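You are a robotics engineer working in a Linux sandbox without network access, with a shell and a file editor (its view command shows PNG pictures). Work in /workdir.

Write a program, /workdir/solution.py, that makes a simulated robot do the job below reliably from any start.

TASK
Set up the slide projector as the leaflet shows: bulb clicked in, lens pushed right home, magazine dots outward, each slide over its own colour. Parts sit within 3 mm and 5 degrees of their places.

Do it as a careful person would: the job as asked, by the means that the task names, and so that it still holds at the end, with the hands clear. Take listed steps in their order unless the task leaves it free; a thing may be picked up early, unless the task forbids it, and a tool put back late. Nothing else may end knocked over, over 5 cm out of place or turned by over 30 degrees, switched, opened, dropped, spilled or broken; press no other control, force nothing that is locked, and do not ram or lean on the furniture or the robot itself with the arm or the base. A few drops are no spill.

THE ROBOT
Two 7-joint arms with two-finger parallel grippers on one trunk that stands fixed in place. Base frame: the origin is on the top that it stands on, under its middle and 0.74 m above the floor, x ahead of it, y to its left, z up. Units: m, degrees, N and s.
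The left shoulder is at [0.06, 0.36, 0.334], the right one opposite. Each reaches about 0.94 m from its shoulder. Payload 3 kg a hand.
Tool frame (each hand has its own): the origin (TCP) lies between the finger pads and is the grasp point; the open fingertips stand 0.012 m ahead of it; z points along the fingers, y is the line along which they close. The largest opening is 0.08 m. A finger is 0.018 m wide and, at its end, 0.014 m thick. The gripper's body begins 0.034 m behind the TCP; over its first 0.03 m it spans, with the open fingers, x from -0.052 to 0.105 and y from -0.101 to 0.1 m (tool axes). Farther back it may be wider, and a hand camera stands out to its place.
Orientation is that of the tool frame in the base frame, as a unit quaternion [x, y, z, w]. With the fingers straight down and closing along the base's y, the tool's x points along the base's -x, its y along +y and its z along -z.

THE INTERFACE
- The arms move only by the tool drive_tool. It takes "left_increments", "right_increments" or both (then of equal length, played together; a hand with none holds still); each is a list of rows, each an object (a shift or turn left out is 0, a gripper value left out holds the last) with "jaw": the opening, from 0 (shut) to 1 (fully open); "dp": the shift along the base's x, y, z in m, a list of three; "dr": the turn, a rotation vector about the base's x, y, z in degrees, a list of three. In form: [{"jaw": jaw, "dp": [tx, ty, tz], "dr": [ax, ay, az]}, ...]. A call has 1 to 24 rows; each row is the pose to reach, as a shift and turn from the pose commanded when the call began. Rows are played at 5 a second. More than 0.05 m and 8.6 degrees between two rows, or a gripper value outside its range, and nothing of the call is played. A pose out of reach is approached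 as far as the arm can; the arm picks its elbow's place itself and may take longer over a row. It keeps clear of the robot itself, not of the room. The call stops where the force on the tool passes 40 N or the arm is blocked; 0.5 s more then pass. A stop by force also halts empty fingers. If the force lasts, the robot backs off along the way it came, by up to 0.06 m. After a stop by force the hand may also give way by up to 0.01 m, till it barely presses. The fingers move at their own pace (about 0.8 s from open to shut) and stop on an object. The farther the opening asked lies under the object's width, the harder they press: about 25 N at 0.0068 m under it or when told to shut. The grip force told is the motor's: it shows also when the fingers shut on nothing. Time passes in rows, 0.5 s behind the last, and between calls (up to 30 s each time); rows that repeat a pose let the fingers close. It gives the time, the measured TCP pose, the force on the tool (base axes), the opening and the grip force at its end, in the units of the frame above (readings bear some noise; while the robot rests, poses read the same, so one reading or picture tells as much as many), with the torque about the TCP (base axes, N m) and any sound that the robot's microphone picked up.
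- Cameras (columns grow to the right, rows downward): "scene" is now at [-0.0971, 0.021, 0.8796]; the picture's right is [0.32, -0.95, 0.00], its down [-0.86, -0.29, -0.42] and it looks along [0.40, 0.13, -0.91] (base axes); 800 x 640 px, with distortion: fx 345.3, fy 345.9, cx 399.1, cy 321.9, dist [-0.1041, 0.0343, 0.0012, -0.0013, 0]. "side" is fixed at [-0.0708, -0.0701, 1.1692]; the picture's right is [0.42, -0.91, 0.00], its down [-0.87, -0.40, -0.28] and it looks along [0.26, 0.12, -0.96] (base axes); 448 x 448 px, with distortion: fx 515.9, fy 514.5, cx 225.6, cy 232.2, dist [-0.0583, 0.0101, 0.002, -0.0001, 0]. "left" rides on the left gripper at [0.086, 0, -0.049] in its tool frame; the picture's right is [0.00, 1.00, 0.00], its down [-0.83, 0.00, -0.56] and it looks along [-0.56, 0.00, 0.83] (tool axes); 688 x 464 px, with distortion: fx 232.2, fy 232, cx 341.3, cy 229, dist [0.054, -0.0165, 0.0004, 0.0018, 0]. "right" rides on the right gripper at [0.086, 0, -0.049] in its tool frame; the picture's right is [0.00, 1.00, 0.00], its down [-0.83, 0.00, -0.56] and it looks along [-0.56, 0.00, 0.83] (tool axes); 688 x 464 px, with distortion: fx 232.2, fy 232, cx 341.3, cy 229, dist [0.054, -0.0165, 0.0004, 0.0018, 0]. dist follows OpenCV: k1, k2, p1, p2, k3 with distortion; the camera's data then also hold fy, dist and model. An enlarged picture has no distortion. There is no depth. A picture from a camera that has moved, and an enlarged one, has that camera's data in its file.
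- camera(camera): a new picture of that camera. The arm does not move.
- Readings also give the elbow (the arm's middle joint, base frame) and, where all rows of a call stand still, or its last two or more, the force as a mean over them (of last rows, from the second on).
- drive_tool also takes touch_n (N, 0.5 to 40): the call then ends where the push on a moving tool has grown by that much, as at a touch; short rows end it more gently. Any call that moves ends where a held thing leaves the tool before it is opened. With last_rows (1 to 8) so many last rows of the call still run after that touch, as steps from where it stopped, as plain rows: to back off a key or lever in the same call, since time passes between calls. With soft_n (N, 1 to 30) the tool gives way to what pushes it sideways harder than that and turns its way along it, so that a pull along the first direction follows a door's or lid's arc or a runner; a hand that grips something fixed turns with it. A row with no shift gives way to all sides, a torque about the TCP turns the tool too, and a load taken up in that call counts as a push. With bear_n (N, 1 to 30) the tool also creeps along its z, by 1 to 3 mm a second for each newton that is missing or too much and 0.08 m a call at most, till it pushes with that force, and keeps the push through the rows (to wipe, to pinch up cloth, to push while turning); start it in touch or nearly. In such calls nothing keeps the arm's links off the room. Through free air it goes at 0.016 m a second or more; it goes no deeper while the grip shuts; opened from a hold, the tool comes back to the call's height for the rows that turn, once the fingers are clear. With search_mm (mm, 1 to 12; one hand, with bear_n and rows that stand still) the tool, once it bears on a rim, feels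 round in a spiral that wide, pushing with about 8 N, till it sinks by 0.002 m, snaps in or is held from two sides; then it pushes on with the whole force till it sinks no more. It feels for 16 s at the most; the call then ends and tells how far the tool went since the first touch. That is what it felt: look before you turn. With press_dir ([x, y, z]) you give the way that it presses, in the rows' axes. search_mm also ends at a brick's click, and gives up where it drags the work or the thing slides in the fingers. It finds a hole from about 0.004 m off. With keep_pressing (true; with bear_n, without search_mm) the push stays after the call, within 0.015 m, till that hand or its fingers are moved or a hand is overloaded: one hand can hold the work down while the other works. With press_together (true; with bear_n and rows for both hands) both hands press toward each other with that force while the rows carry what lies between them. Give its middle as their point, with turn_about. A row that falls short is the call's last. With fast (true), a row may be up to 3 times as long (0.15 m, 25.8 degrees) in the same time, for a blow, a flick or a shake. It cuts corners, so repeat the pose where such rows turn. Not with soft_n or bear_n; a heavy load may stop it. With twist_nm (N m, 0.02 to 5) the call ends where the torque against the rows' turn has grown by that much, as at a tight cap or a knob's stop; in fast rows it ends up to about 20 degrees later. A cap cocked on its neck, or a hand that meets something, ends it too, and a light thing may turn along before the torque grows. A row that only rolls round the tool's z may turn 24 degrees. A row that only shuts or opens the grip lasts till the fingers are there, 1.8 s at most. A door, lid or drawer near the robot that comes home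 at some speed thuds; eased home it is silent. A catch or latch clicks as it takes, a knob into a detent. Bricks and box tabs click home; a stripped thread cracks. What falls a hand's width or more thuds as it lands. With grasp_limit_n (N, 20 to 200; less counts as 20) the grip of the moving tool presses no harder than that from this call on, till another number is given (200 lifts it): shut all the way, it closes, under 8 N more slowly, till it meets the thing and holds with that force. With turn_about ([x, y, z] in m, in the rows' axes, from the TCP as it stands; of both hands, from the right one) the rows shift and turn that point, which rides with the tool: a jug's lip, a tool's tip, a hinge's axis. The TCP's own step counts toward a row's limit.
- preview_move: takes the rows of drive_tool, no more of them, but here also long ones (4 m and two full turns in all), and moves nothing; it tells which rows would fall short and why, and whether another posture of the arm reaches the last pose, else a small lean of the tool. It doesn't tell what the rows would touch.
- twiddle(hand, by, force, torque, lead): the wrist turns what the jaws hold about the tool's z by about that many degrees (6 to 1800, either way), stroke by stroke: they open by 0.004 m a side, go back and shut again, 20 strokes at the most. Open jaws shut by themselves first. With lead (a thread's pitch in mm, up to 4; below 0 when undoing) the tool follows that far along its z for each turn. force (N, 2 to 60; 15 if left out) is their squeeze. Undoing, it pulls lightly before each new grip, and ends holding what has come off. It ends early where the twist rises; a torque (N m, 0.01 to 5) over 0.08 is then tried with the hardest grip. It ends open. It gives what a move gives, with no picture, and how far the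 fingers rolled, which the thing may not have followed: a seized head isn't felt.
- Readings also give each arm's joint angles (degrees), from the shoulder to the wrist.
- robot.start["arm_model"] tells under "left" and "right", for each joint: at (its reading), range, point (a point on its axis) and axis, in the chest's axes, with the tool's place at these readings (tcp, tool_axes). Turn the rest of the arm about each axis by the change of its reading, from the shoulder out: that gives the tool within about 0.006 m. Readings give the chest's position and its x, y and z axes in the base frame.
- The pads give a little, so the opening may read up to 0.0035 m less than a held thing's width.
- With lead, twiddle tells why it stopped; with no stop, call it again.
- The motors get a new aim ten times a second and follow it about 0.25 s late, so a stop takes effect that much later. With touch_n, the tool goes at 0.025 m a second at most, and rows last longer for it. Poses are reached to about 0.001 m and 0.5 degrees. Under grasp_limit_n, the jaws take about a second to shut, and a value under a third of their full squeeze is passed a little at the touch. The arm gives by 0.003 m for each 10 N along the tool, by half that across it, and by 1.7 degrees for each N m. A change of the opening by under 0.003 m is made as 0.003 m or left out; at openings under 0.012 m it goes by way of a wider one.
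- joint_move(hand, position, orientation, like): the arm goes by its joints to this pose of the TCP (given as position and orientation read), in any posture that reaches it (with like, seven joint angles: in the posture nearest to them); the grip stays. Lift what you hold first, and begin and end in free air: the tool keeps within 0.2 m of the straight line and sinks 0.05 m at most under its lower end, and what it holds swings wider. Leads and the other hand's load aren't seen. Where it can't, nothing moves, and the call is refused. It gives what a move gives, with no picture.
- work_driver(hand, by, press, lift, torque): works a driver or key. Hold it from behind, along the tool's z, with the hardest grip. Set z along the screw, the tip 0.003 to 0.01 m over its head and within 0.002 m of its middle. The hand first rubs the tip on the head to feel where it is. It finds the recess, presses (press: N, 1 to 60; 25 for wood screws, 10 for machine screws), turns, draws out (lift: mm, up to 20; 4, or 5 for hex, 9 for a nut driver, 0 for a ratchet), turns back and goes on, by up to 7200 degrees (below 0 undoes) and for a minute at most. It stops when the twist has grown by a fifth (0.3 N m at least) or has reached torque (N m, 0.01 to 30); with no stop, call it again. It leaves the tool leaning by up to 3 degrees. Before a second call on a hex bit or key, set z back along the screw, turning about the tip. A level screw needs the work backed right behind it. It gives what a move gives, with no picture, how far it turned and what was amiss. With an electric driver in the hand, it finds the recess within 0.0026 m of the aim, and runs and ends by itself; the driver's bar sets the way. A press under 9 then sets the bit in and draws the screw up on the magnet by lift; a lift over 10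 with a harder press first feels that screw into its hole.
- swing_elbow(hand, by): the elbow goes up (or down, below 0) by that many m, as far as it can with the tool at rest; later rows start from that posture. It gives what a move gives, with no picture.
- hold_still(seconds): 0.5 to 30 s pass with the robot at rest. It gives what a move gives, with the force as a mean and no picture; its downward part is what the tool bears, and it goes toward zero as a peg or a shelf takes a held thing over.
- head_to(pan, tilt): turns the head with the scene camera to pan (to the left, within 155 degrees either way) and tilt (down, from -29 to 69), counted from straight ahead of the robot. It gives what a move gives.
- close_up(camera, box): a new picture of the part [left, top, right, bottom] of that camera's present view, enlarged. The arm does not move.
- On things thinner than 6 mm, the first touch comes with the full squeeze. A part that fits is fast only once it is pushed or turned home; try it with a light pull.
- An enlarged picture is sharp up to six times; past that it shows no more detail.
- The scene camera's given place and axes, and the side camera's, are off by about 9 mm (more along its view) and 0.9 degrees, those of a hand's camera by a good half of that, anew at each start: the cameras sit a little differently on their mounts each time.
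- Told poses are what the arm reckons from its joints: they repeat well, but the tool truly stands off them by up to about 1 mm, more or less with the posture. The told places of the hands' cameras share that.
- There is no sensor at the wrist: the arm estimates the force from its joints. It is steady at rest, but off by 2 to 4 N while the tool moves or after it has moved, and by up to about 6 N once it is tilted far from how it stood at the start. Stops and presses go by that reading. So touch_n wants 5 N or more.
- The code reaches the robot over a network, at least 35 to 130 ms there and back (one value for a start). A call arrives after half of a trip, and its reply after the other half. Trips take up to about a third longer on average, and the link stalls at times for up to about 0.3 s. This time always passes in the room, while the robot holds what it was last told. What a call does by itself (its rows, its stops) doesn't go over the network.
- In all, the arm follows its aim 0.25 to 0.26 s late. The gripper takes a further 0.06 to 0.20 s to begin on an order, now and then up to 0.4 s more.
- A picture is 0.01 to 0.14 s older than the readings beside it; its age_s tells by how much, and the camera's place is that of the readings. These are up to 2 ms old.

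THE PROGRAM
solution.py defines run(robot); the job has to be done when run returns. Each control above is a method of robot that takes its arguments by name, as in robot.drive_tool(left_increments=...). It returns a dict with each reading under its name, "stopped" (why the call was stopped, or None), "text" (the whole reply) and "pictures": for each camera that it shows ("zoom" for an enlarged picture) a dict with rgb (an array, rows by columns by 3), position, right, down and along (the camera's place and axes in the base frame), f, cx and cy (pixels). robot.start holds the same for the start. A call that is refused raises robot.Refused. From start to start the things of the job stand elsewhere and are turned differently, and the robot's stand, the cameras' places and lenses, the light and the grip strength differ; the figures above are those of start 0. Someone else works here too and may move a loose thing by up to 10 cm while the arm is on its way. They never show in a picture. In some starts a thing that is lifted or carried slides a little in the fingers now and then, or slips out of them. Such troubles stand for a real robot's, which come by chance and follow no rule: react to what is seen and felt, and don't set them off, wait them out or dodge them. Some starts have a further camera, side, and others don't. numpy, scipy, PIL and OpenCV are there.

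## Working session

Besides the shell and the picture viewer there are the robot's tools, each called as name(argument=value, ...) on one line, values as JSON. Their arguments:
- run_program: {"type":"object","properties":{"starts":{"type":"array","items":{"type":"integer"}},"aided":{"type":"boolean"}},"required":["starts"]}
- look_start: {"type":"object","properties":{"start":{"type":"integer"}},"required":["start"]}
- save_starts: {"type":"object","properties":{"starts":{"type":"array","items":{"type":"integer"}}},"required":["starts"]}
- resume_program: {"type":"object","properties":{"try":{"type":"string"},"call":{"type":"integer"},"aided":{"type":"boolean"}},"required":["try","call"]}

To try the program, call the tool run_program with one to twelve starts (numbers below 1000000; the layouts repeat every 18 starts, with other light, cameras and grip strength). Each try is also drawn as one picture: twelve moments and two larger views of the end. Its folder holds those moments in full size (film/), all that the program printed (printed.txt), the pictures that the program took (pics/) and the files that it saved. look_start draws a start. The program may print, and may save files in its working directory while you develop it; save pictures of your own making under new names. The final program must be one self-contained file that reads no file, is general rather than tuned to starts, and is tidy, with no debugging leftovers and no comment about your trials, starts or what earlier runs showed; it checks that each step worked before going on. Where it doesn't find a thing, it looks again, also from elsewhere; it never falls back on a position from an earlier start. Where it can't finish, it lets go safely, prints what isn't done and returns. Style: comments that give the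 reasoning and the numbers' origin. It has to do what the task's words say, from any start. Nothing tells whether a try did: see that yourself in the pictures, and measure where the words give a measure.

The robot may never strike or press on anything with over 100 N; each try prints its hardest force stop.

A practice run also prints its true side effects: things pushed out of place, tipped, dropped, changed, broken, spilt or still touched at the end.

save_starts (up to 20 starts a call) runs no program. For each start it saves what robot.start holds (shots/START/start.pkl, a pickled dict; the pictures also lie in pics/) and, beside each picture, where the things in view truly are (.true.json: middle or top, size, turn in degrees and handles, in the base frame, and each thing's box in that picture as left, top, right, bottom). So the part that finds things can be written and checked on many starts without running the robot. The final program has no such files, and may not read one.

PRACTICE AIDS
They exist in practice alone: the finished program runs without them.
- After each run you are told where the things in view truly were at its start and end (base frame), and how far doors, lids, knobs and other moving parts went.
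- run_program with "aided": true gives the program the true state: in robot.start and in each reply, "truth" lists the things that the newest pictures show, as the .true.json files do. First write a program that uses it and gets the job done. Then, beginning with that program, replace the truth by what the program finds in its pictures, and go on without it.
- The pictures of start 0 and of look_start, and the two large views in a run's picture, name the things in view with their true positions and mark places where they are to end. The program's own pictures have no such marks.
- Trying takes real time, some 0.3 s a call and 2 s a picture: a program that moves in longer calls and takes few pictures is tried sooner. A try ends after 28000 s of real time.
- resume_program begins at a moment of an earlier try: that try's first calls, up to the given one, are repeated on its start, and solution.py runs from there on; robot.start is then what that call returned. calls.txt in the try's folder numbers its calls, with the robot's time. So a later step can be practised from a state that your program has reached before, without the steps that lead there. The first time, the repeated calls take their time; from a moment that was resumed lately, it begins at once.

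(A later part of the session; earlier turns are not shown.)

View /workdir/v/a.png

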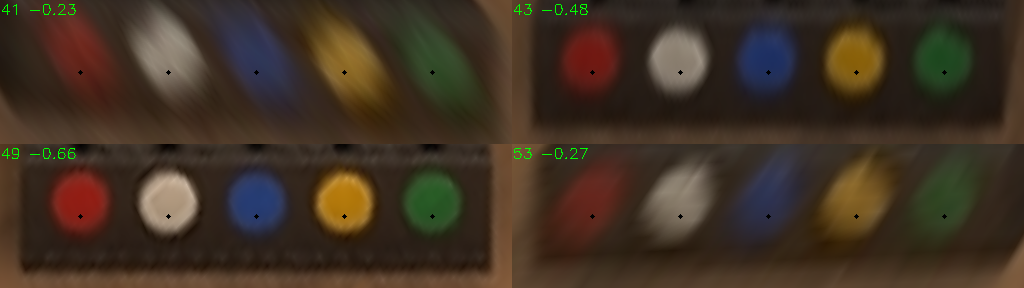

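```bash
cd /workdir && ls && wc -l src/*.py && cat build.py && cat src/head.py src/kin.py src/room.py
```

```text
a.py
az.json
ba.py
build.py
dev.py
devtail.py
dump.py
ex.py
feet_med.pkl
footdata.pkl
m_fing.py
m_parts.py
m_proj.pkl
m_proj.py
m_proj2.pkl
m_proj2.py
measure.py
mont.py
mounts.pkl
o1.txt
o2.txt
pics
rect.py
runs
s1
s2
scene_true.pkl
shots
show.py
solution.py
src
st5.py
start0
summ.py
sv.py
t10.py
t11.py
t12.py
t13.py
t14.py
t15.py
t16.py
t17.py
t18.py
t19.py
t2.py
t20.py
t21.py
t3.py
t4.py
t5.py
t6.py
t7.py
t8.py
t9.py
t_kin.py
t_plan.py
v
x1.py
x2.py
x3.py
x4.py
x5.py
x6.py
x7.py
x8.py
  274 src/edges.py
   10 src/head.py
  178 src/job.py
  152 src/kin.py
   84 src/kit.py
  170 src/parts.py
  163 src/plan.py
  147 src/rig.py
  266 src/room.py
   98 src/search.py
 1542 total
import sys,json,glob
mods='head kin room edges parts search rig kit plan job'.split()
src=''.join(open(f'src/{m}.py').read() for m in mods)
AZ=json.load(open('az.json'))
def load(s):
    th={}
    for k in range(s%18,60,18):
        for f in glob.glob(f'shots/{k}/pics/*.true.json'):
            for t in json.load(open(f))['things']: th[t['name']]={k:t[k] for k in ('name','centre','size','yaw','tilt')}
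    if 'projector bulb' in th: th['projector bulb']['azimuth']=AZ.get(str(s),0)
    return th
for tail in sys.argv[1:]:
    src+=open(tail).read().replace('%LAYOUT%',repr({s:load(s) for s in range(18)}))
open('solution.py','w').write(src)
import itertools
from collections import namedtuple

import cv2
import numpy as np
from scipy import ndimage
from scipy.spatial import ConvexHull
from scipy.spatial.transform import Rotation


# ---------------------------------------------------------------- small geometry
SIGNS = np.array(list(itertools.product((-1, 1), repeat=3)))  # the corners of a cube


def unit(v):
    v = np.asarray(v, float)
    return v / np.linalg.norm(v, axis=-1, keepdims=True)


def pose(p=(0, 0, 0), rot=None):
    """A 4 x 4 pose from a place and a rotation matrix."""
    T = np.eye(4)
    T[:3, 3] = p
    if rot is not None:
        T[:3, :3] = rot
    return T


def turn(axis, degrees):
    """A pose that only turns about x, y or z."""
    return pose(rot=Rotation.from_euler(axis, degrees, degrees=True).as_matrix())


def shift(x=0.0, y=0.0, z=0.0):
    return pose((x, y, z))


def twist(v):
    """The pose for a shift v[:3] and a rotation vector v[3:] (radians)."""
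    return pose(v[:3], Rotation.from_rotvec(v[3:]).as_matrix())


def inv(T):
    return pose(-T[:3, :3].T @ T[:3, 3], T[:3, :3].T)


def squared(T):
    """The pose with its axes set at true right angles again; rounding errors would grow otherwise."""
    return pose(T[:3, 3], Rotation.from_matrix(T[:3, :3]).as_matrix())


def apply(T, points):
    return np.asarray(points) @ T[:3, :3].T + T[:3, 3]


def apart(A, B):
    """Distance (m) and angle (degrees) between two poses."""
    return (np.linalg.norm(A[:3, 3] - B[:3, 3]),
            np.degrees(Rotation.from_matrix(A[:3, :3].T @ B[:3, :3]).magnitude()))


def between(A, B, s):
    """The pose at the share s of the straight way from A to B."""
    v = Rotation.from_matrix(B[:3, :3] @ A[:3, :3].T).as_rotvec()
    return pose(A[:3, 3] + s * (B[:3, 3] - A[:3, 3]), Rotation.from_rotvec(s * v).as_matrix() @ A[:3, :3])


def yaw_of(T):
    return np.degrees(np.arctan2(T[1, 0], T[0, 0]))


# ---------------------------------------------------------------- the arms' kinematics
# Link table (a, d, alpha in degrees; Craig's convention), as the axes of arm_model give it.
LINKS = [(0, 0.334, 0), (0, 0, -90), (0, 0.316, 90), (0.0825, 0, 90), (-0.0825, 0.384, -90), (0, 0, 90),
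         (0.088, 0, 90)]
TOOL_LENGTH = 0.207  # from the sixth axis to the TCP, along the seventh
ANGLE_ZERO = np.array([0, 0, 0, 0, 0, 180, 0.0])
ANGLE_SIGN = {"right": np.array([1, 1, 1, -1, 1, -1, 1.0]), "left": np.array([-1, 1, -1, -1, -1, -1, -1.0])}
LOW = np.array([-164, -99, -164, 6, -164, -33, -209.0])
HIGH = np.array([164, 99, 164, 174, 164, 179, 119.0])
FOOT = {"left": np.array([0.06, 0.36, 0.0]), "right": np.array([0.06, -0.36, 0.0])}
OTHER = {"left": "right", "right": "left"}
FLANGE = shift(z=TOOL_LENGTH) @ turn("z", 180)


def link_frames(hand, angles):
    """Frames of the seven links and of the tool, (n, 8, 4, 4), for n rows of joint readings."""
    q = np.radians(np.atleast_2d(angles) * ANGLE_SIGN[hand] + ANGLE_ZERO)
    out = np.zeros((len(q), 8, 4, 4))
    T = pose(FOOT[hand])
    for i, (a, d, alpha) in enumerate(LINKS):
        c, s = np.cos(q[:, i]), np.sin(q[:, i])
        ca, sa = np.cos(np.radians(alpha)), np.sin(np.radians(alpha))
        A = np.zeros((len(q), 4, 4))
        A[:, 0, 0], A[:, 0, 1], A[:, 0, 3] = c, -s, a
        A[:, 1, 0], A[:, 1, 1], A[:, 1, 2], A[:, 1, 3] = s * ca, c * ca, -sa, -sa * d
        A[:, 2, 0], A[:, 2, 1], A[:, 2, 2], A[:, 2, 3] = s * sa, c * sa, ca, ca * d
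        A[:, 3, 3] = 1
        T = out[:, i] = T @ A
    out[:, 7] = T @ FLANGE
    return out


def tool_pose(hand, angles):
    return link_frames(hand, angles)[0, 7]


def postures(hand, T, step=4.0):
    """All joint readings that put the tool at T, in closed form for a grid of the last joint's angle."""
    a7 = np.arange(LOW[6] + 1, HIGH[6], step)
    q7 = np.radians(a7 * ANGLE_SIGN[hand][6])
    F7 = T @ inv(FLANGE)
    z7 = F7[:3, 2]
    x6 = np.outer(np.cos(q7), F7[:3, 0]) - np.outer(np.sin(q7), F7[:3, 1])
    y6 = -z7
    z6 = np.cross(x6, y6)
    w = F7[:3, 3] - LINKS[6][0] * x6 - FOOT[hand] - [0, 0, LINKS[0][1]]  # shoulder to wrist
    upper, fore, offset = LINKS[2][1], LINKS[4][1], LINKS[3][0]
    l1, l2 = np.hypot(upper, offset), np.hypot(fore, offset)
    reach = np.linalg.norm(w, axis=1)
    with np.errstate(invalid="ignore", divide="ignore"):
        inner = np.arccos((l1 ** 2 + l2 ** 2 - reach ** 2) / (2 * l1 * l2))
        q4 = inner - np.pi - np.arctan2(offset, upper) - np.arctan2(offset, fore)
        # The wrist seen from the shoulder, in the fourth link's plane: along its x and along the forearm.
        wx = -offset + offset * np.cos(q4) + upper * np.sin(q4)
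        wy = fore - offset * np.sin(q4) + upper * np.cos(q4)
        u, v = (w * x6).sum(1), w @ y6
        phase, swing = np.arctan2(u, v), np.arccos(wy / np.hypot(u, v))
        found = []
        for branch in (1, -1):
            q6 = (phase + branch * swing + np.pi / 2) % (2 * np.pi) - np.pi / 2
            z5 = np.sin(q6)[:, None] * x6 + np.cos(q6)[:, None] * y6
            x5 = np.cos(q6)[:, None] * x6 - np.sin(q6)[:, None] * y6
            x4 = (w - wy[:, None] * z5) / wx[:, None]
            z4 = np.cross(x4, z5)
            q5 = np.arctan2(-(x5 * z4).sum(1), (x5 * x4).sum(1))
            x3 = np.cos(q4)[:, None] * x4 - np.sin(q4)[:, None] * z5
            z3 = np.sin(q4)[:, None] * x4 + np.cos(q4)[:, None] * z5
            for side in (1, -1):
                q2 = side * np.arccos(np.clip(z3[:, 2], -1, 1))
                q1 = np.arctan2(side * z3[:, 1], side * z3[:, 0])
                z2 = np.stack([-np.sin(q1), np.cos(q1), 0 * q1], 1)
                q3 = np.arctan2((x3 * z2).sum(1), (x3 * np.cross(z2, z3)).sum(1))
                q = np.degrees(np.stack([q1, q2, q3, q4, q5, q6, q7], 1))
                found.append((q - ANGLE_ZERO) * ANGLE_SIGN[hand])
        found = np.vstack(found)
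        return found[((found > LOW) & (found < HIGH)).all(1)]


def follow(hand, angles, T):
    """Where the least joint motion takes each posture when the tool goes to T; NaN where it doesn't get there."""
    angles = np.array(angles, float, ndmin=2)
    for _ in range(7):
        F = link_frames(hand, angles)
        axes, tool = F[:, :7, :3, 2] * ANGLE_SIGN[hand][:, None], F[:, 7]
        J = np.concatenate([np.cross(axes, tool[:, None, :3, 3] - F[:, :7, :3, 3]), axes], -1)
        error = np.hstack([T[:3, 3] - tool[:, :3, 3],
                           Rotation.from_matrix(T[:3, :3] @ tool[:, :3, :3].transpose(0, 2, 1)).as_rotvec()])
        step = J @ np.linalg.solve(J.transpose(0, 2, 1) @ J + 1e-5 * np.eye(6), error[..., None])
        angles += np.clip(np.degrees(step[..., 0]), -20, 20)
    angles[np.abs(error).max(1) > 0.001] = np.nan
    return angles


# ---------------------------------------------------------------- what may collide
def box(x0, x1, y0, y1, z0, z1):
    """A box from its limits in mm, as (pose, half sizes in m)."""
    low, high = np.array([x0, y0, z0]) / 1000, np.array([x1, y1, z1]) / 1000
    return pose((low + high) / 2), np.abs(high - low) / 2


def placed(T, boxes):
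    return [(T @ B, half) for B, half in boxes]


def stacked(boxes):
    return np.array([B for B, _ in boxes]), np.array([half for _, half in boxes])


def chain(*balls):
    """Balls (x, y, z, radius in mm) strung 35 mm apart at most along the given ones."""
    balls = np.array(balls, float)
    out = [balls[:1]]
    for a, b in zip(balls, balls[1:]):
        n = int(np.ceil(np.linalg.norm(b[:3] - a[:3]) / 35))
        out.append(a + np.arange(1, n + 1)[:, None] / n * (b - a))
    return np.vstack(out) / 1000


# The arm's hull, link by link in the frames of link_frames, measured in pictures of the arm.
LINK_BALLS = [chain((0, 0, -170, 58), (0, -25, -85, 60), (0, -72, 0, 60), (0, -5, 0, 58)),
              chain((0, 0, 72, 60), (0, -85, 25, 60), (0, -170, 0, 58)),
              chain((0, 0, -115, 58), (10, 10, -60, 60), (82, 55, 0, 58), (82, 0, 0, 56)),
              chain((0, 0, 55, 58), (-72, 60, 10, 60), (-82, 110, 0, 58)),
              chain((0, 0, -245, 58), (0, 12, -195, 58), (0, 72, -130, 36), (0, 88, -60, 36), (0, 76, 0, 54)),
              chain((0, 0, 5, 54), (88, 28, 0, 54), (88, -15, 0, 48)),
              chain((0, 0, 72, 47))]
BALLS = np.vstack(LINK_BALLS)
BALL_LINK = np.concatenate([np.full(len(b), i) for i, b in enumerate(LINK_BALLS)])
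# What stands still of the robot: the arms' feet, and the head's pole with its plate.
FRAME_BALLS = np.vstack([chain((0, 0, 0, 72), (0, 0, 50, 66), (0, 0, 141, 56)) + np.append(foot, 0) for foot in FOOT.values()]
                        + [chain((0, 0, 15, 58)), chain((-12, 0, 100, 28), (-150, 0, 950, 34))])
FOOT_BOXES = [box(-154, 0, -66, 66, 0, 14), box(-130, 10, -64, 64, 0, 75), box(-110, 0, -48, 48, 0, 110)] + [
    part for side in (1, -1) for part in placed(turn("z", side * 11), [box(-125, 20, 0, side * 93.5, 0, 14),
                                                                        box(0, 32, 0, side * 82, 0, 14)])]
FRAME_BOXES = [part for foot in FOOT.values() for part in placed(pose(foot), FOOT_BOXES)] + [box(-130, 72, -30, 30, 40, 105)]
# The arms' own control keeps a hand, but not its fingers, out of a column about each foot, as preview_move tells.
# The hand's body and rear block have to stay 12 mm farther out than its camera.
KEEP_OUT = np.vstack([chain((65, 354, 30, 87), (65, 354, 190, 87)), chain((65, -360, 30, 93), (65, -360, 190, 93))])
# Body, rear block, camera, its bracket and the wrist's handle, in the tool frame.
HAND_BOXES = [box(-22, 22, -102, 102, -112, -34), box(-53, -22, -46, 46, -86, -44), box(72, 106, -15, 15, -82, -41),
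              box(22, 80, -8, 8, -102, -64), box(-30, 30, -95, 95, -148, -112)]


def hand_boxes(width):
    """The hand with its fingers at this opening (m); a finger's shank bends outward behind the pad."""
    w = width * 500
    return HAND_BOXES + [box(-x, x, s * (w + y0), s * (w + y1), z0, z1) for s in (1, -1) for x, y0, y1, z0, z1
                         in ((9, 0, 14.4, -6, 12), (9.5, 8, 21, -15, -6), (10.5, 10, 27, -34, -15))]


def arm_balls(frames):
    """Centres of the hull's balls, (n, balls, 3)."""
    F = frames[:, BALL_LINK]
    return np.einsum("nbij,bj->nbi", F[..., :3, :3], BALLS[:, :3]) + F[..., :3, 3]


def ball_gap(centres, radii, others):
    """Least gap between moving balls (n, b, 3) and balls (x, y, z, r), which are fixed or move too."""
    others = np.broadcast_to(others, (len(centres),) + others.shape[-2:])
    d2 = ((centres ** 2).sum(-1)[:, :, None] + (others[..., :3] ** 2).sum(-1)[:, None]
          - 2 * centres @ others[..., :3].transpose(0, 2, 1))
    return (np.sqrt(np.maximum(d2, 0)) - radii[:, None] - others[:, None, :, 3]).min((1, 2))


def ball_box_gap(centres, radii, frames, halves):
    """Least gap between balls (n or 1, b, 3) and boxes (n or 1, k, 4, 4)."""
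    local = (centres[:, None] - frames[:, :, None, :3, 3]) @ frames[:, :, :3, :3]
    out = np.abs(local) - halves[:, None]
    depth = np.minimum(np.maximum(np.maximum(out[..., 0], out[..., 1]), out[..., 2]), 0)
    out = np.maximum(out, 0)
    return (np.sqrt(np.einsum("nkbi,nkbi->nkb", out, out)) + depth - radii).min((1, 2))


def box_gap(moving, moving_halves, fixed, fixed_halves, enough=0.06):
    """Least gap between moving boxes (n, k, 4, 4) and fixed ones, by separating axes, told up to `enough`."""
    offset = np.einsum("mji,nkmj->nkmi", fixed[:, :3, :3], moving[:, :, None, :3, 3] - fixed[:, :3, 3])
    rough = (np.linalg.norm(np.maximum(np.abs(offset) - fixed_halves, 0), axis=-1)
             - np.linalg.norm(moving_halves, axis=1)[:, None])
    n, k, m = np.nonzero(rough < enough)
    gap = np.full(len(moving), enough)
    if len(n):
        t, a, b = offset[n, k, m], fixed_halves[m], moving_halves[k]
        C = fixed[m, :3, :3].transpose(0, 2, 1) @ moving[n, k, :3, :3]
        A = np.abs(C)
        best = np.maximum((np.abs(t) - a - np.einsum("pij,pj->pi", A, b)).max(1),
                          (np.abs(np.einsum("pi,pij->pj", t, C)) - b - np.einsum("pi,pij->pj", a, A)).max(1))
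        i1, i2 = [1, 2, 0], [2, 0, 1]
        across = (np.abs(t[:, i2, None] * C[:, i1] - t[:, i1, None] * C[:, i2])
                  - a[:, i1, None] * A[:, i2] - a[:, i2, None] * A[:, i1]
                  - b[:, None, i1] * A[:, :, i2] - b[:, None, i2] * A[:, :, i1])
        length = np.sqrt(np.maximum(1 - C ** 2, 1e-9))
        best = np.maximum(best, np.where(length > 0.1, across / length, -1).max((1, 2)))
        np.minimum.at(gap, n, best)
    return gap


def corners(boxes):
    """The eight corners of each box, in one list."""
    return np.vstack([apply(T, SIGNS * half) for T, half in boxes])


class Space:
    """The room, the robot's frame and the resting arm, as one moving arm meets them."""

    def __init__(self, hand, boxes, other_angles, other_boxes):
        self.hand = hand
        self.room = stacked(FRAME_BOXES + list(boxes))
        frames = link_frames(OTHER[hand], other_angles)
        self.fixed = np.vstack([FRAME_BALLS, np.column_stack([arm_balls(frames)[0], BALLS[:, 3]])])
        self.other_tool = stacked(placed(frames[0, 7], other_boxes))

    def tool_gap(self, tools, hull):
        """Gap to the room's things, and height over the table, of the hand's boxes at tool poses (n, 4, 4)."""
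        boxes, halves = stacked(hull)
        boxes = tools[:, None] @ boxes
        low = (boxes[..., 2, 3] - (np.abs(boxes[..., 2, :3]) * halves).sum(-1)).min(1)
        gap = np.minimum(box_gap(boxes, halves, *self.room),
                         ball_box_gap(FRAME_BALLS[None, :, :3], FRAME_BALLS[:, 3], boxes, halves))
        for some, more in ((np.s_[:2], 0.012), (np.s_[2:len(HAND_BOXES)], 0)):
            gap = np.minimum(gap, ball_box_gap(KEEP_OUT[None, :, :3], KEEP_OUT[:, 3] + more, boxes[:, some], halves[some]))
        return gap, low

    def link_gaps(self, angles, hull):
        """Gap of the links to the room, and of the arm and hand to the robot's two arms."""
        frames = link_frames(self.hand, angles)
        centres, radii = arm_balls(frames), BALLS[:, 3]
        boxes, halves = stacked(hull)
        boxes = frames[:, 7, None] @ boxes
        far, inner, fore = BALL_LINK >= 2, BALL_LINK <= 3, BALL_LINK == 4
        outer = np.arange(len(BALLS)) >= np.argmax(fore) + 3  # the forearm's root always lies near the upper arm
        room = np.minimum(ball_box_gap(centres[:, far], radii[far], self.room[0][None], self.room[1]),
                          (centres[:, far, 2] - radii[far]).min(1))
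        own = np.concatenate([centres, np.broadcast_to(radii[:, None], centres.shape[:2] + (1,))], -1)
        other = self.fixed[len(FRAME_BALLS):]
        robot = np.min([ball_gap(centres[:, far], radii[far], self.fixed),
                        ball_gap(centres[:, outer], radii[outer], own[:, BALL_LINK <= 1]),
                        ball_box_gap(centres[:, far], radii[far], self.other_tool[0][None], self.other_tool[1]),
                        ball_box_gap(other[None, :, :3], other[:, 3], boxes, halves),
                        ball_box_gap(centres[:, inner], radii[inner], boxes, halves),
                        # The hand's corner may come near the forearm beside it; the joints' ranges allow for that.
                        ball_box_gap(centres[:, fore], radii[fore], boxes, halves) + 0.015], 0)
        return room, robot

    def gaps(self, angles, hull):
        """For each posture the least gap to the room and to the robot."""
        room, robot = self.link_gaps(angles, hull)
        tools = link_frames(self.hand, angles)[:, 7]
        boxes, halves = stacked(hull)
        return np.array([np.min([room, *self.tool_gap(tools, hull)], 0),
                         np.minimum(robot, box_gap(tools[:, None] @ boxes, halves, *self.other_tool))])

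    def best_posture(self, ways, hull, near=None, limit=np.inf):
        """The cheapest of several ways for the tool, and the posture to begin it in: (cost, index, angles).

        A way is (cost, tool poses). A posture costs for its twist, for joints near their limits and for narrow
        gaps, all along the way. The index is None if no way costs less than the limit.
        """
        found = []
        for index, (cost, poses) in enumerate(ways):
            start = postures(self.hand, poses[-1]) if cost < limit else []
            if not len(start):
                continue
            line = [start[np.argsort(strain(start))[:40:2]]]
            for T in poses[-2::-1]:
                ahead = follow(self.hand, line[-1], T)
                line = [q[np.isfinite(ahead[:, 0])] for q in line + [ahead]]
                if not len(line[0]):
                    break
            line = np.stack(line[::-1], 1)
            costs = cost + strain(line).max(1) + (np.abs(np.diff(line, axis=1)).max((1, 2), initial=0) / 50) ** 2
            if near is not None:
                costs += np.abs(line[:, 0] - near).max(1) / 150
            found += [(c, index, q) for c, q in zip(costs, line) if c < limit]
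        found.sort(key=lambda entry: entry[0])
        best = (limit, None, None)
        for first in range(0, min(len(found), 240), 12):
            batch = [entry for entry in found[first:first + 12] if entry[0] < best[0]]
            if not batch:
                break
            gaps = np.array(self.link_gaps(np.vstack([line[[0, -1]] for _, _, line in batch]), hull))
            for (cost, index, line), (room, robot) in zip(batch, gaps.reshape(2, -1, 2).min(2).T):
                cost += narrowness(room, 0.012, 0.05) + narrowness(robot, 0.013, 0.045)
                if cost < best[0]:
                    best = (cost, index, line[0])
        return best

    def route(self, start, goal, hull):
        """Corners of a way in joint space that keeps clear (less so only near an end that isn't), or None."""
        ends = np.array([start, goal])
        end_gaps = self.gaps(ends, hull)

        def free(a, b):
            line = a + np.linspace(0, 1, int(np.abs(b - a).max() / 3) + 2)[:, None] * (b - a)
            # From each end's own gap, the demand grows by half a millimetre for each degree travelled.
            away = np.abs(line[:, None] - ends).max(-1) * 0.0005
            need = np.minimum((end_gaps[:, None] - 0.002 + away).min(-1), [[0.03], [0.02]])
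            return all((self.gaps(line[i], hull) >= need[:, i]).all() for i in (np.s_[::-5], np.s_[:]))

        def shortened(way):
            kept, i = [], 0
            while i < len(way) - 1:
                i = next(j for j in range(len(way) - 1, i, -1) if j == i + 1 or free(way[i], way[j]))
                kept.append(way[i])
            return kept

        if free(start, goal):
            return [goal]
        # Grow a tree from each end. Their first branches go straight up, which mostly does it.
        trees = [([start], [-1]), ([goal], [-1])]
        for nodes, parents in trees:
            for _ in range(3):
                above = follow(self.hand, nodes[-1], shift(z=0.06) @ tool_pose(self.hand, nodes[-1]))[0]
                if ((above > LOW + 3) & (above < HIGH - 3)).all() and free(nodes[-1], above):
                    parents.append(len(nodes) - 1)
                    nodes.append(above)
        pairs = sorted(itertools.product(range(len(trees[0][0])), range(len(trees[1][0]))), key=sum)[1:]
        rng = np.random.default_rng(0)
        for attempt in range(800):
            if not pairs:
                side = attempt % 2
                (nodes, parents), (far_nodes, _) = trees[side], trees[1 - side]
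                centre = start + rng.random() * (goal - start)
                aim = centre + rng.random() * (EASY - centre) + rng.normal(size=7) * (15 + attempt * 0.1)
                aim = np.clip(aim, LOW + 6, HIGH - 6)
                i = int(np.argmin(np.linalg.norm(np.array(nodes) - aim, axis=1)))
                new = nodes[i] + (aim - nodes[i]) * min(1, rng.uniform(15, 60) / np.abs(aim - nodes[i]).max())
                if not free(nodes[i], new):
                    continue
                nodes.append(new)
                parents.append(i)
                j = int(np.argmin(np.linalg.norm(np.array(far_nodes) - new, axis=1)))
                pairs = [(j, len(nodes) - 1) if side else (len(nodes) - 1, j)]
            pair = pairs.pop(0)
            if free(trees[0][0][pair[0]], trees[1][0][pair[1]]):
                halves = []
                for (nodes, parents), i in zip(trees, pair):
                    halves.append([nodes[i]])
                    while parents[i] >= 0:
                        i = parents[i]
                        halves[-1].append(nodes[i])
                return shortened(halves[0][::-1] + halves[1])
        return None


EASY = np.array([0, -15, 0, 125, 0, 70, -45.0])  # elbow up, wrist straight, the last joint in mid range


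def strain(angles):
    """What a posture costs: its twist from the easy one, and joints within 25 degrees of a limit."""
    margin = np.minimum(angles - LOW, HIGH - angles) - [0, 15, 0, 4, 0, 0, 0]  # it won't fold back tighter than this
    cost = (((angles - EASY) / [110, 120, 70, 200, 70, 150, 300]) ** 2 + (np.maximum(25 - margin, 0) / 13) ** 2).sum(-1)
    return np.where(margin.min(-1) < 3, np.inf, cost)


def narrowness(gap, least, ample):
    """What a gap costs: nothing if it is ample, 3 if it is the least that will do."""
    return np.inf if gap < least else 3 * (max(ample - gap, 0) / (ample - least)) ** 2
```

```bash
cd /workdir && cat src/edges.py
```

```text
# ---------------------------------------------------------------- fitting a part's edges to pictures
class Shape:
    """A part as the camera sees it: points on its edges, and convex solids that hide what lies behind.

    Each point has the edge's direction, the normals of the two faces that meet there, a radius if the edge
    is rounded, and a tone. A rounded edge, and a cylinder's flank, show only as an outline. The tone says
    how the part differs from whatever lies beyond its outline (see Shot.channels); 0 stands for unknown.
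    Its spots are points that show a colour from whichever side. All sizes are given in mm.
    """

    def __init__(self, spacing=2.0):
        self.spacing, self.rows, self.solids, self.spots, self.key = spacing, [], [], {}, None

    def paint(self, colour, *limits):
        """Spots all through a box; "not red" marks where the red has to end. The first box is what to look for."""
        ranges = [np.linspace(a, b, min(int(abs(b - a) / 6) + 1, 5)) for a, b in zip(limits[::2], limits[1::2])]
        spots = np.array(list(itertools.product(*ranges))) / 1000
        self.spots[colour] = np.vstack([self.spots.get(colour, spots[:0]), spots])
        self.key = self.key or (colour, spots.mean(0))

    def edge(self, points, along, normal1, normal2, radius=0.0, tone=(0, 0, 0), outline=False):
        points = np.atleast_2d(points) / 1000
        for side in (1, -1) if radius else (0,):
            columns = [along, normal1, normal2, tone, [radius / 1000, side, outline]]
            self.rows.append(np.hstack([points] + [np.broadcast_to(c, points.shape) for c in columns]))

    def line(self, a, b, *args, **kwargs):
        a, b = np.array(a, float), np.array(b, float)
        n = max(1, int(round(np.linalg.norm(b - a) / self.spacing)))
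        self.edge(a + (np.arange(n)[:, None] + 0.5) / n * (b - a), unit(b - a), *args, **kwargs)

    def solid(self, corners):
        planes = ConvexHull(np.array(corners, float) / 1000).equations
        self.solids.append(np.unique(planes.round(7), axis=0))

    def block(self, x0, x1, y0, y1, z0, z1, radius=0.0, edges=True, **kwargs):
        low, high = np.minimum([x0, y0, z0], [x1, y1, z1]), np.maximum([x0, y0, z0], [x1, y1, z1])
        middle, half = (low + high) / 2, (high - low) / 2 - radius
        self.solid([middle + s * (half + radius * axis) for s in SIGNS for axis in np.eye(3)])
        for i, j, k in ((0, 1, 2), (1, 2, 0), (2, 0, 1)) if edges else ():
            for s in SIGNS[SIGNS[:, i] < 0]:
                n1, n2 = np.eye(3)[j] * s[j], np.eye(3)[k] * s[k]
                a = middle + s * half
                self.line(a, a + 2 * half * np.eye(3)[i], n1, n2, radius, **kwargs)

    def bar(self, section, start, end, axes, ends=True, **kwargs):
        """A convex section (a, b) drawn out from start to end; axes names the axes of a, b and the length."""
        A = np.eye(3)[["xyz".index(c) for c in axes]]
        section = np.array(section, float)
        self.solid([np.append(p, c) @ A for p in section for c in (start, end)])
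        sides = np.roll(section, -1, 0) - section
        normals = unit(sides[:, ::-1] * [1, -1])
        normals *= np.sign((normals * (section - section.mean(0))).sum(1))[:, None]
        normals = np.column_stack([normals, np.zeros(len(section))]) @ A
        for i, p in enumerate(section):
            self.line(np.append(p, start) @ A, np.append(p, end) @ A, normals[i - 1], normals[i], **kwargs)
            for c, way in ((start, np.sign(start - end)), (end, np.sign(end - start))) if ends else ():
                self.line(np.append(p, c) @ A, np.append(p + sides[i], c) @ A, normals[i], way * A[2], **kwargs)

    def ring(self, centre, axis, r, at, normal1, normal2, radius=0.0, **kwargs):
        """A circular edge about an axis; the normals are (outward, along the axis)."""
        u, v, w = np.roll(np.eye(3), -"xyz".index(axis) - 1, 0)
        angle = np.linspace(0, 2 * np.pi, max(8, int(2 * np.pi * r / self.spacing)), endpoint=False)[:, None]
        out = np.cos(angle) * u + np.sin(angle) * v
        n1, n2 = (unit(n[0] * out + n[1] * w) for n in (normal1, normal2))
        self.edge(centre + at * w + r * out, np.cross(w, out), n1, n2, radius, **kwargs)
        return centre + at * w + r * out

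    def drum(self, centre, axis, r, start, end, rims=(True, True), flanks=True, hides=True, **kwargs):
        u, v, w = np.roll(np.eye(3), -"xyz".index(axis) - 1, 0)
        centre = np.array(centre, float)
        if hides:
            self.solid([centre + c * w + r * (np.cos(a) * u + np.sin(a) * v)
                        for a in np.arange(16) * np.pi / 8 for c in (start, end)])
        if flanks:
            self.line(centre + start * w, centre + end * w, [0, 0, 0], [0, 0, 0], r, **kwargs)
        for shown, at, way in zip(rims, (start, end), (-1, 1)):
            if shown:
                self.ring(centre, axis, r, at, (1, 0), (0, way), **kwargs)

    def seen_from(self, eye):
        """Edge points as seen from eye, their directions, outward normals and tones, and which of them show."""
        rows = np.vstack(self.rows)
        points, along, n1, n2, tone = (rows[:, i:i + 3] for i in range(0, 15, 3))
        radius, side, outline = rows[:, 15:].T
        view = eye - points
        across = view - (view * along).sum(1)[:, None] * along
        distance = np.maximum(np.linalg.norm(across, axis=1), 1e-6)
        across /= distance[:, None]
        lean = np.minimum(radius / distance, 1)[:, None]
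        out = lean * across + np.sqrt(1 - lean ** 2) * side[:, None] * np.cross(along, across)
        front1, front2 = (n1 * view).sum(1) > 0, (n2 * view).sum(1) > 0
        rounded = radius > 0
        shows = np.where(rounded, ((out * n1).sum(1) >= 0) & ((out * n2).sum(1) >= 0),
                         np.where(outline > 0, front1 != front2, front1 | front2))
        shows &= distance > 0.25 * np.linalg.norm(view, axis=1)  # an edge seen end-on tells nothing
        points = points + radius[:, None] * out
        shows[shows] = ~hidden(points[shows], eye, self.solids)
        tone = tone * (rounded | (front1 != front2))[:, None]
        return points, along, np.where(rounded[:, None], out, n1 + n2), tone, shows


def hidden(points, eye, solids, skin=0.0003):
    """Which points have a convex solid between them and the eye; a solid's skin doesn't hide."""
    out = np.zeros(len(points), bool)
    for planes in solids:
        here = points @ planes[:, :3].T + planes[:, 3] + skin
        there = planes[:, :3] @ eye + planes[:, 3] + skin
        with np.errstate(divide="ignore", invalid="ignore"):
            cross = here / (here - there)
        enter = np.where(here > 0, np.where(there > 0, 2, cross), 0).max(1)
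        leave = np.where((there > 0) & (here <= 0), cross, 1).min(1)
        out |= enter < leave
    return out


def box_solids(boxes):
    """Boxes as convex solids."""
    return [np.column_stack([n, -n @ T[:3, 3] - np.tile(half, 2)])
            for T, half in boxes for n in [np.vstack([T[:3, :3].T, -T[:3, :3].T])]]


def told_pose(picture):
    return squared(pose(picture["position"], np.array([picture["right"], picture["down"], picture["along"]]).T))


class Shot:
    """An enlarged picture (these have no distortion) and where it was taken from."""

    def __init__(self, picture, T):
        self.pose = T
        self.rgb = np.asarray(picture["rgb"])
        self.f, self.centre = picture["f"], np.array([picture["cx"], picture["cy"]])
        self.size = np.array(self.rgb.shape[1::-1])
        self.boxes, self.balls = [], np.zeros((0, 4))  # the robot's own parts, which may be in the way
        r, g, b = np.moveaxis(np.log(cv2.GaussianBlur(self.rgb.astype(np.float32), (0, 0), 0.8) + 30), -1, 0)
        # Brightness, warmth and greenness. Shade changes only the first, so the two others weigh more.
        self.channels = np.dstack([(r + g + b) / 3, (r - b) * 1.2, (g - (r + b) / 2) * 1.5])

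    @property
    def eye(self):
        return self.pose[:3, 3]

    def project(self, points):
        local = apply(inv(self.pose), points)
        return local[..., :2] / np.maximum(local[..., 2:], 1e-4) * self.f + self.centre

    def rays(self, pixels):
        xy = (np.asarray(pixels, float) - self.centre) / self.f
        return np.concatenate([xy, np.ones_like(xy[..., :1])], -1) @ self.pose[:3, :3].T

    def on_level(self, pixels, z):
        """Where the pixels' rays meet the level z."""
        rays = self.rays(pixels)
        return self.eye + rays * ((z - self.eye[2]) / np.minimum(rays[..., 2], -1e-3))[..., None]

    def sees(self, points, screens=(), border=4):
        pixels = self.project(points)
        ok = ((pixels > border) & (pixels < self.size - 1 - border)).all(1)
        ok[ok] = ~hidden(points[ok], self.eye, box_solids(self.boxes) + list(screens))
        if len(self.balls):
            way = points - self.eye
            to_ball = self.balls[:, :3] - self.eye
            s = np.clip(way @ to_ball.T / (way ** 2).sum(1)[:, None], 0, 1)
            miss = np.linalg.norm(s[..., None] * way[:, None] - to_ball, axis=-1)
            ok &= (miss > self.balls[:, 3]).all(1)
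        return ok

    def sample(self, image, pixels):
        flat = pixels.reshape(-1, pixels.shape[-2], 2).astype(np.float32)
        values = cv2.remap(image, flat[..., 0], flat[..., 1], cv2.INTER_LINEAR, borderMode=cv2.BORDER_REPLICATE)
        return values.reshape(pixels.shape[:-1] + image.shape[2:])


class Marks:
    """For each visible edge point of a posed shape: the picture's best edges across it, within `reach` (m)."""

    def __init__(self, shape, T, shot, reach, screens=(), most=900):
        points, along, outward, tone, shows = shape.seen_from(apply(inv(T), shot.eye))
        self.expected = shows.sum()
        shows[shows] = shot.sees(apply(T, points[shows]), screens)
        self.index = np.nonzero(shows)[0]
        if len(self.index) > most:
            self.index = self.index[np.linspace(0, len(self.index) - 1, most).astype(int)]
        self.shot, self.points, self.share = shot, points[self.index], shows.sum() / max(self.expected, 1)
        along, outward, tone = along[self.index], outward[self.index], tone[self.index]
        self.pixels = shot.project(apply(T, self.points))
        if not len(self.index):
            return
        tangent = unit(shot.project(apply(T, self.points + 1e-4 * along)) - self.pixels + 1e-12)
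        self.normal = tangent[:, ::-1] * [1, -1]
        beyond = shot.project(apply(T, self.points + 1e-4 * outward)) - self.pixels
        self.normal *= np.where((beyond * self.normal).sum(1) < 0, -1, 1)[:, None]
        self.scale = shot.f / np.median(apply(inv(shot.pose) @ T, self.points)[:, 2])  # pixels for a metre
        n = int(np.ceil(max(reach * self.scale, 3))) + 2
        across = self.pixels[:, None] + np.arange(-n, n + 1)[:, None] * self.normal[:, None]
        profile = np.mean([shot.sample(shot.channels, across + s * tangent[:, None]) for s in range(-4, 5, 2)], 0)
        step = profile[:, :-2] - profile[:, 2:]
        slope = np.linalg.norm(step, axis=-1)
        left, middle, right = slope[:, :-2], slope[:, 1:-1], slope[:, 2:]
        # Any clear edge counts about the same; a step of 0.06 (a few grey levels) counts half.
        strength = np.where((middle > left) & (middle >= right), middle ** 2 / (middle ** 2 + 0.06 ** 2), 0)
        strength *= np.where((step[:, 1:-1] * tone[:, None]).sum(-1) < 0, 0.1, 1)
        offset = np.arange(-n + 2, n - 1) + 0.5 * (left - right) / np.minimum(left - 2 * middle + right, -1e-9)
        best = np.argsort(-strength, 1)[:, :6]
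        self.strength = np.take_along_axis(strength, best, 1)
        self.offset = np.where(self.strength > 0, np.take_along_axis(offset, best, 1), 1e3)

    def shifts(self, T):
        """How far each point moves across its edge, in pixels, if the part stands at T."""
        return ((self.shot.project(apply(T, self.points)) - self.pixels) * self.normal).sum(1)

    def slopes(self, T, axes):
        """The points' shifts for each metre along, and radian about, these axes (a pose in the shape's frame)."""
        return np.stack([self.shifts(T @ axes @ twist(d * 1e-6) @ inv(axes)) * 1e6 for d in np.eye(6)], 1)

    def width(self, blur):
        return max(blur * self.scale, 0.8)

    def agreement(self, shifts, blur):
        """For each point, 0 to 1: how well an edge of the picture lies within about `blur` (m) of it."""
        return self.strength / (1 + ((self.offset - shifts[..., None]) / self.width(blur)) ** 2) ** 2


def fit(shape, T, shots, spread, reach, screens=(), axes=None, blur=0.00025):
    """Move a shape until its edges lie on the pictures' edges.

    spread is how far the true pose may be from T, in m and degrees, along and about the given axes (a pose;
    the base's axes through the shape's origin if left out); reach is how far the edges are sought. Gives the
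    pose, the share of the visible edge points that found an edge there, and the share that was in view.
    """
    spread = np.append(spread[:3], np.radians(spread[3:])) + 1e-7
    prior = pose(T[:3, 3]) if axes is None else axes
    axes = inv(T) @ prior
    rng = np.random.default_rng(0)

    def departure(T):
        D = inv(prior) @ T @ axes
        return np.append(D[:3, 3], Rotation.from_matrix(D[:3, :3]).as_rotvec())

    for stage in range(4):
        marks = [m for m in (Marks(shape, T, s, reach, screens) for s in shots) if len(m.index) >= 8]
        if not marks:
            return T, 0.0, 0.0
        slopes = [m.slopes(T, axes) for m in marks]
        count = sum(len(m.index) for m in marks)
        move, start = np.zeros(6), departure(T)
        if stage == 0 and reach > 0.001:
            # Parallel edges make false fits, so try many poses at once and close in on the best few.
            leverage = np.sqrt(np.mean(np.vstack([(J / m.scale) ** 2 for J, m in zip(slopes, marks)]), 0))
            step, kept = np.minimum(spread, 0.4 * reach / (leverage + 1e-9)), np.zeros((1, 6))
            for narrow in (1, 0.45, 0.2, 0.1):
                tries = np.vstack([kept, kept[rng.integers(len(kept), size=500)] + rng.normal(size=(500, 6)) * step * narrow])
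                score = sum(m.agreement((tries @ J.T).astype(np.float32), max(reach * narrow * 0.25, blur)).max(-1).sum(-1)
                            for J, m in zip(slopes, marks)) / count
                kept = tries[np.argsort(0.002 * (((tries + start) / spread) ** 2).sum(1) - score)[:12]]
            move = kept[0]
        for width in (2.5, 2, 1.5, 1, 1, 1) if stage < 2 else (1, 1, 1):
            H, g = np.diag(spread ** -2.0), -(move + start) / spread ** 2
            for J, m in zip(slopes, marks):
                shifts = J @ move
                w = m.agreement(shifts, blur * width)
                pull = (w * (m.offset - shifts[:, None])).sum(1) / (w.sum(1) + 1e-9)
                # Neighbouring points err alike, so ten of them count as one measurement.
                w = w.max(1) / m.width(blur) ** 2 * 0.1
                H += (J.T * w) @ J
                g += J.T @ (w * pull)
            move = move + np.linalg.solve(H, g)
        T = squared(T @ axes @ twist(move) @ inv(axes))
        reach = max(reach / 3, 4 * blur)
    found = sum(m.agreement(J @ move, 2 * blur).max(1).sum() for J, m in zip(slopes, marks)) / count
    return T, found, max(m.share for m in marks)
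```

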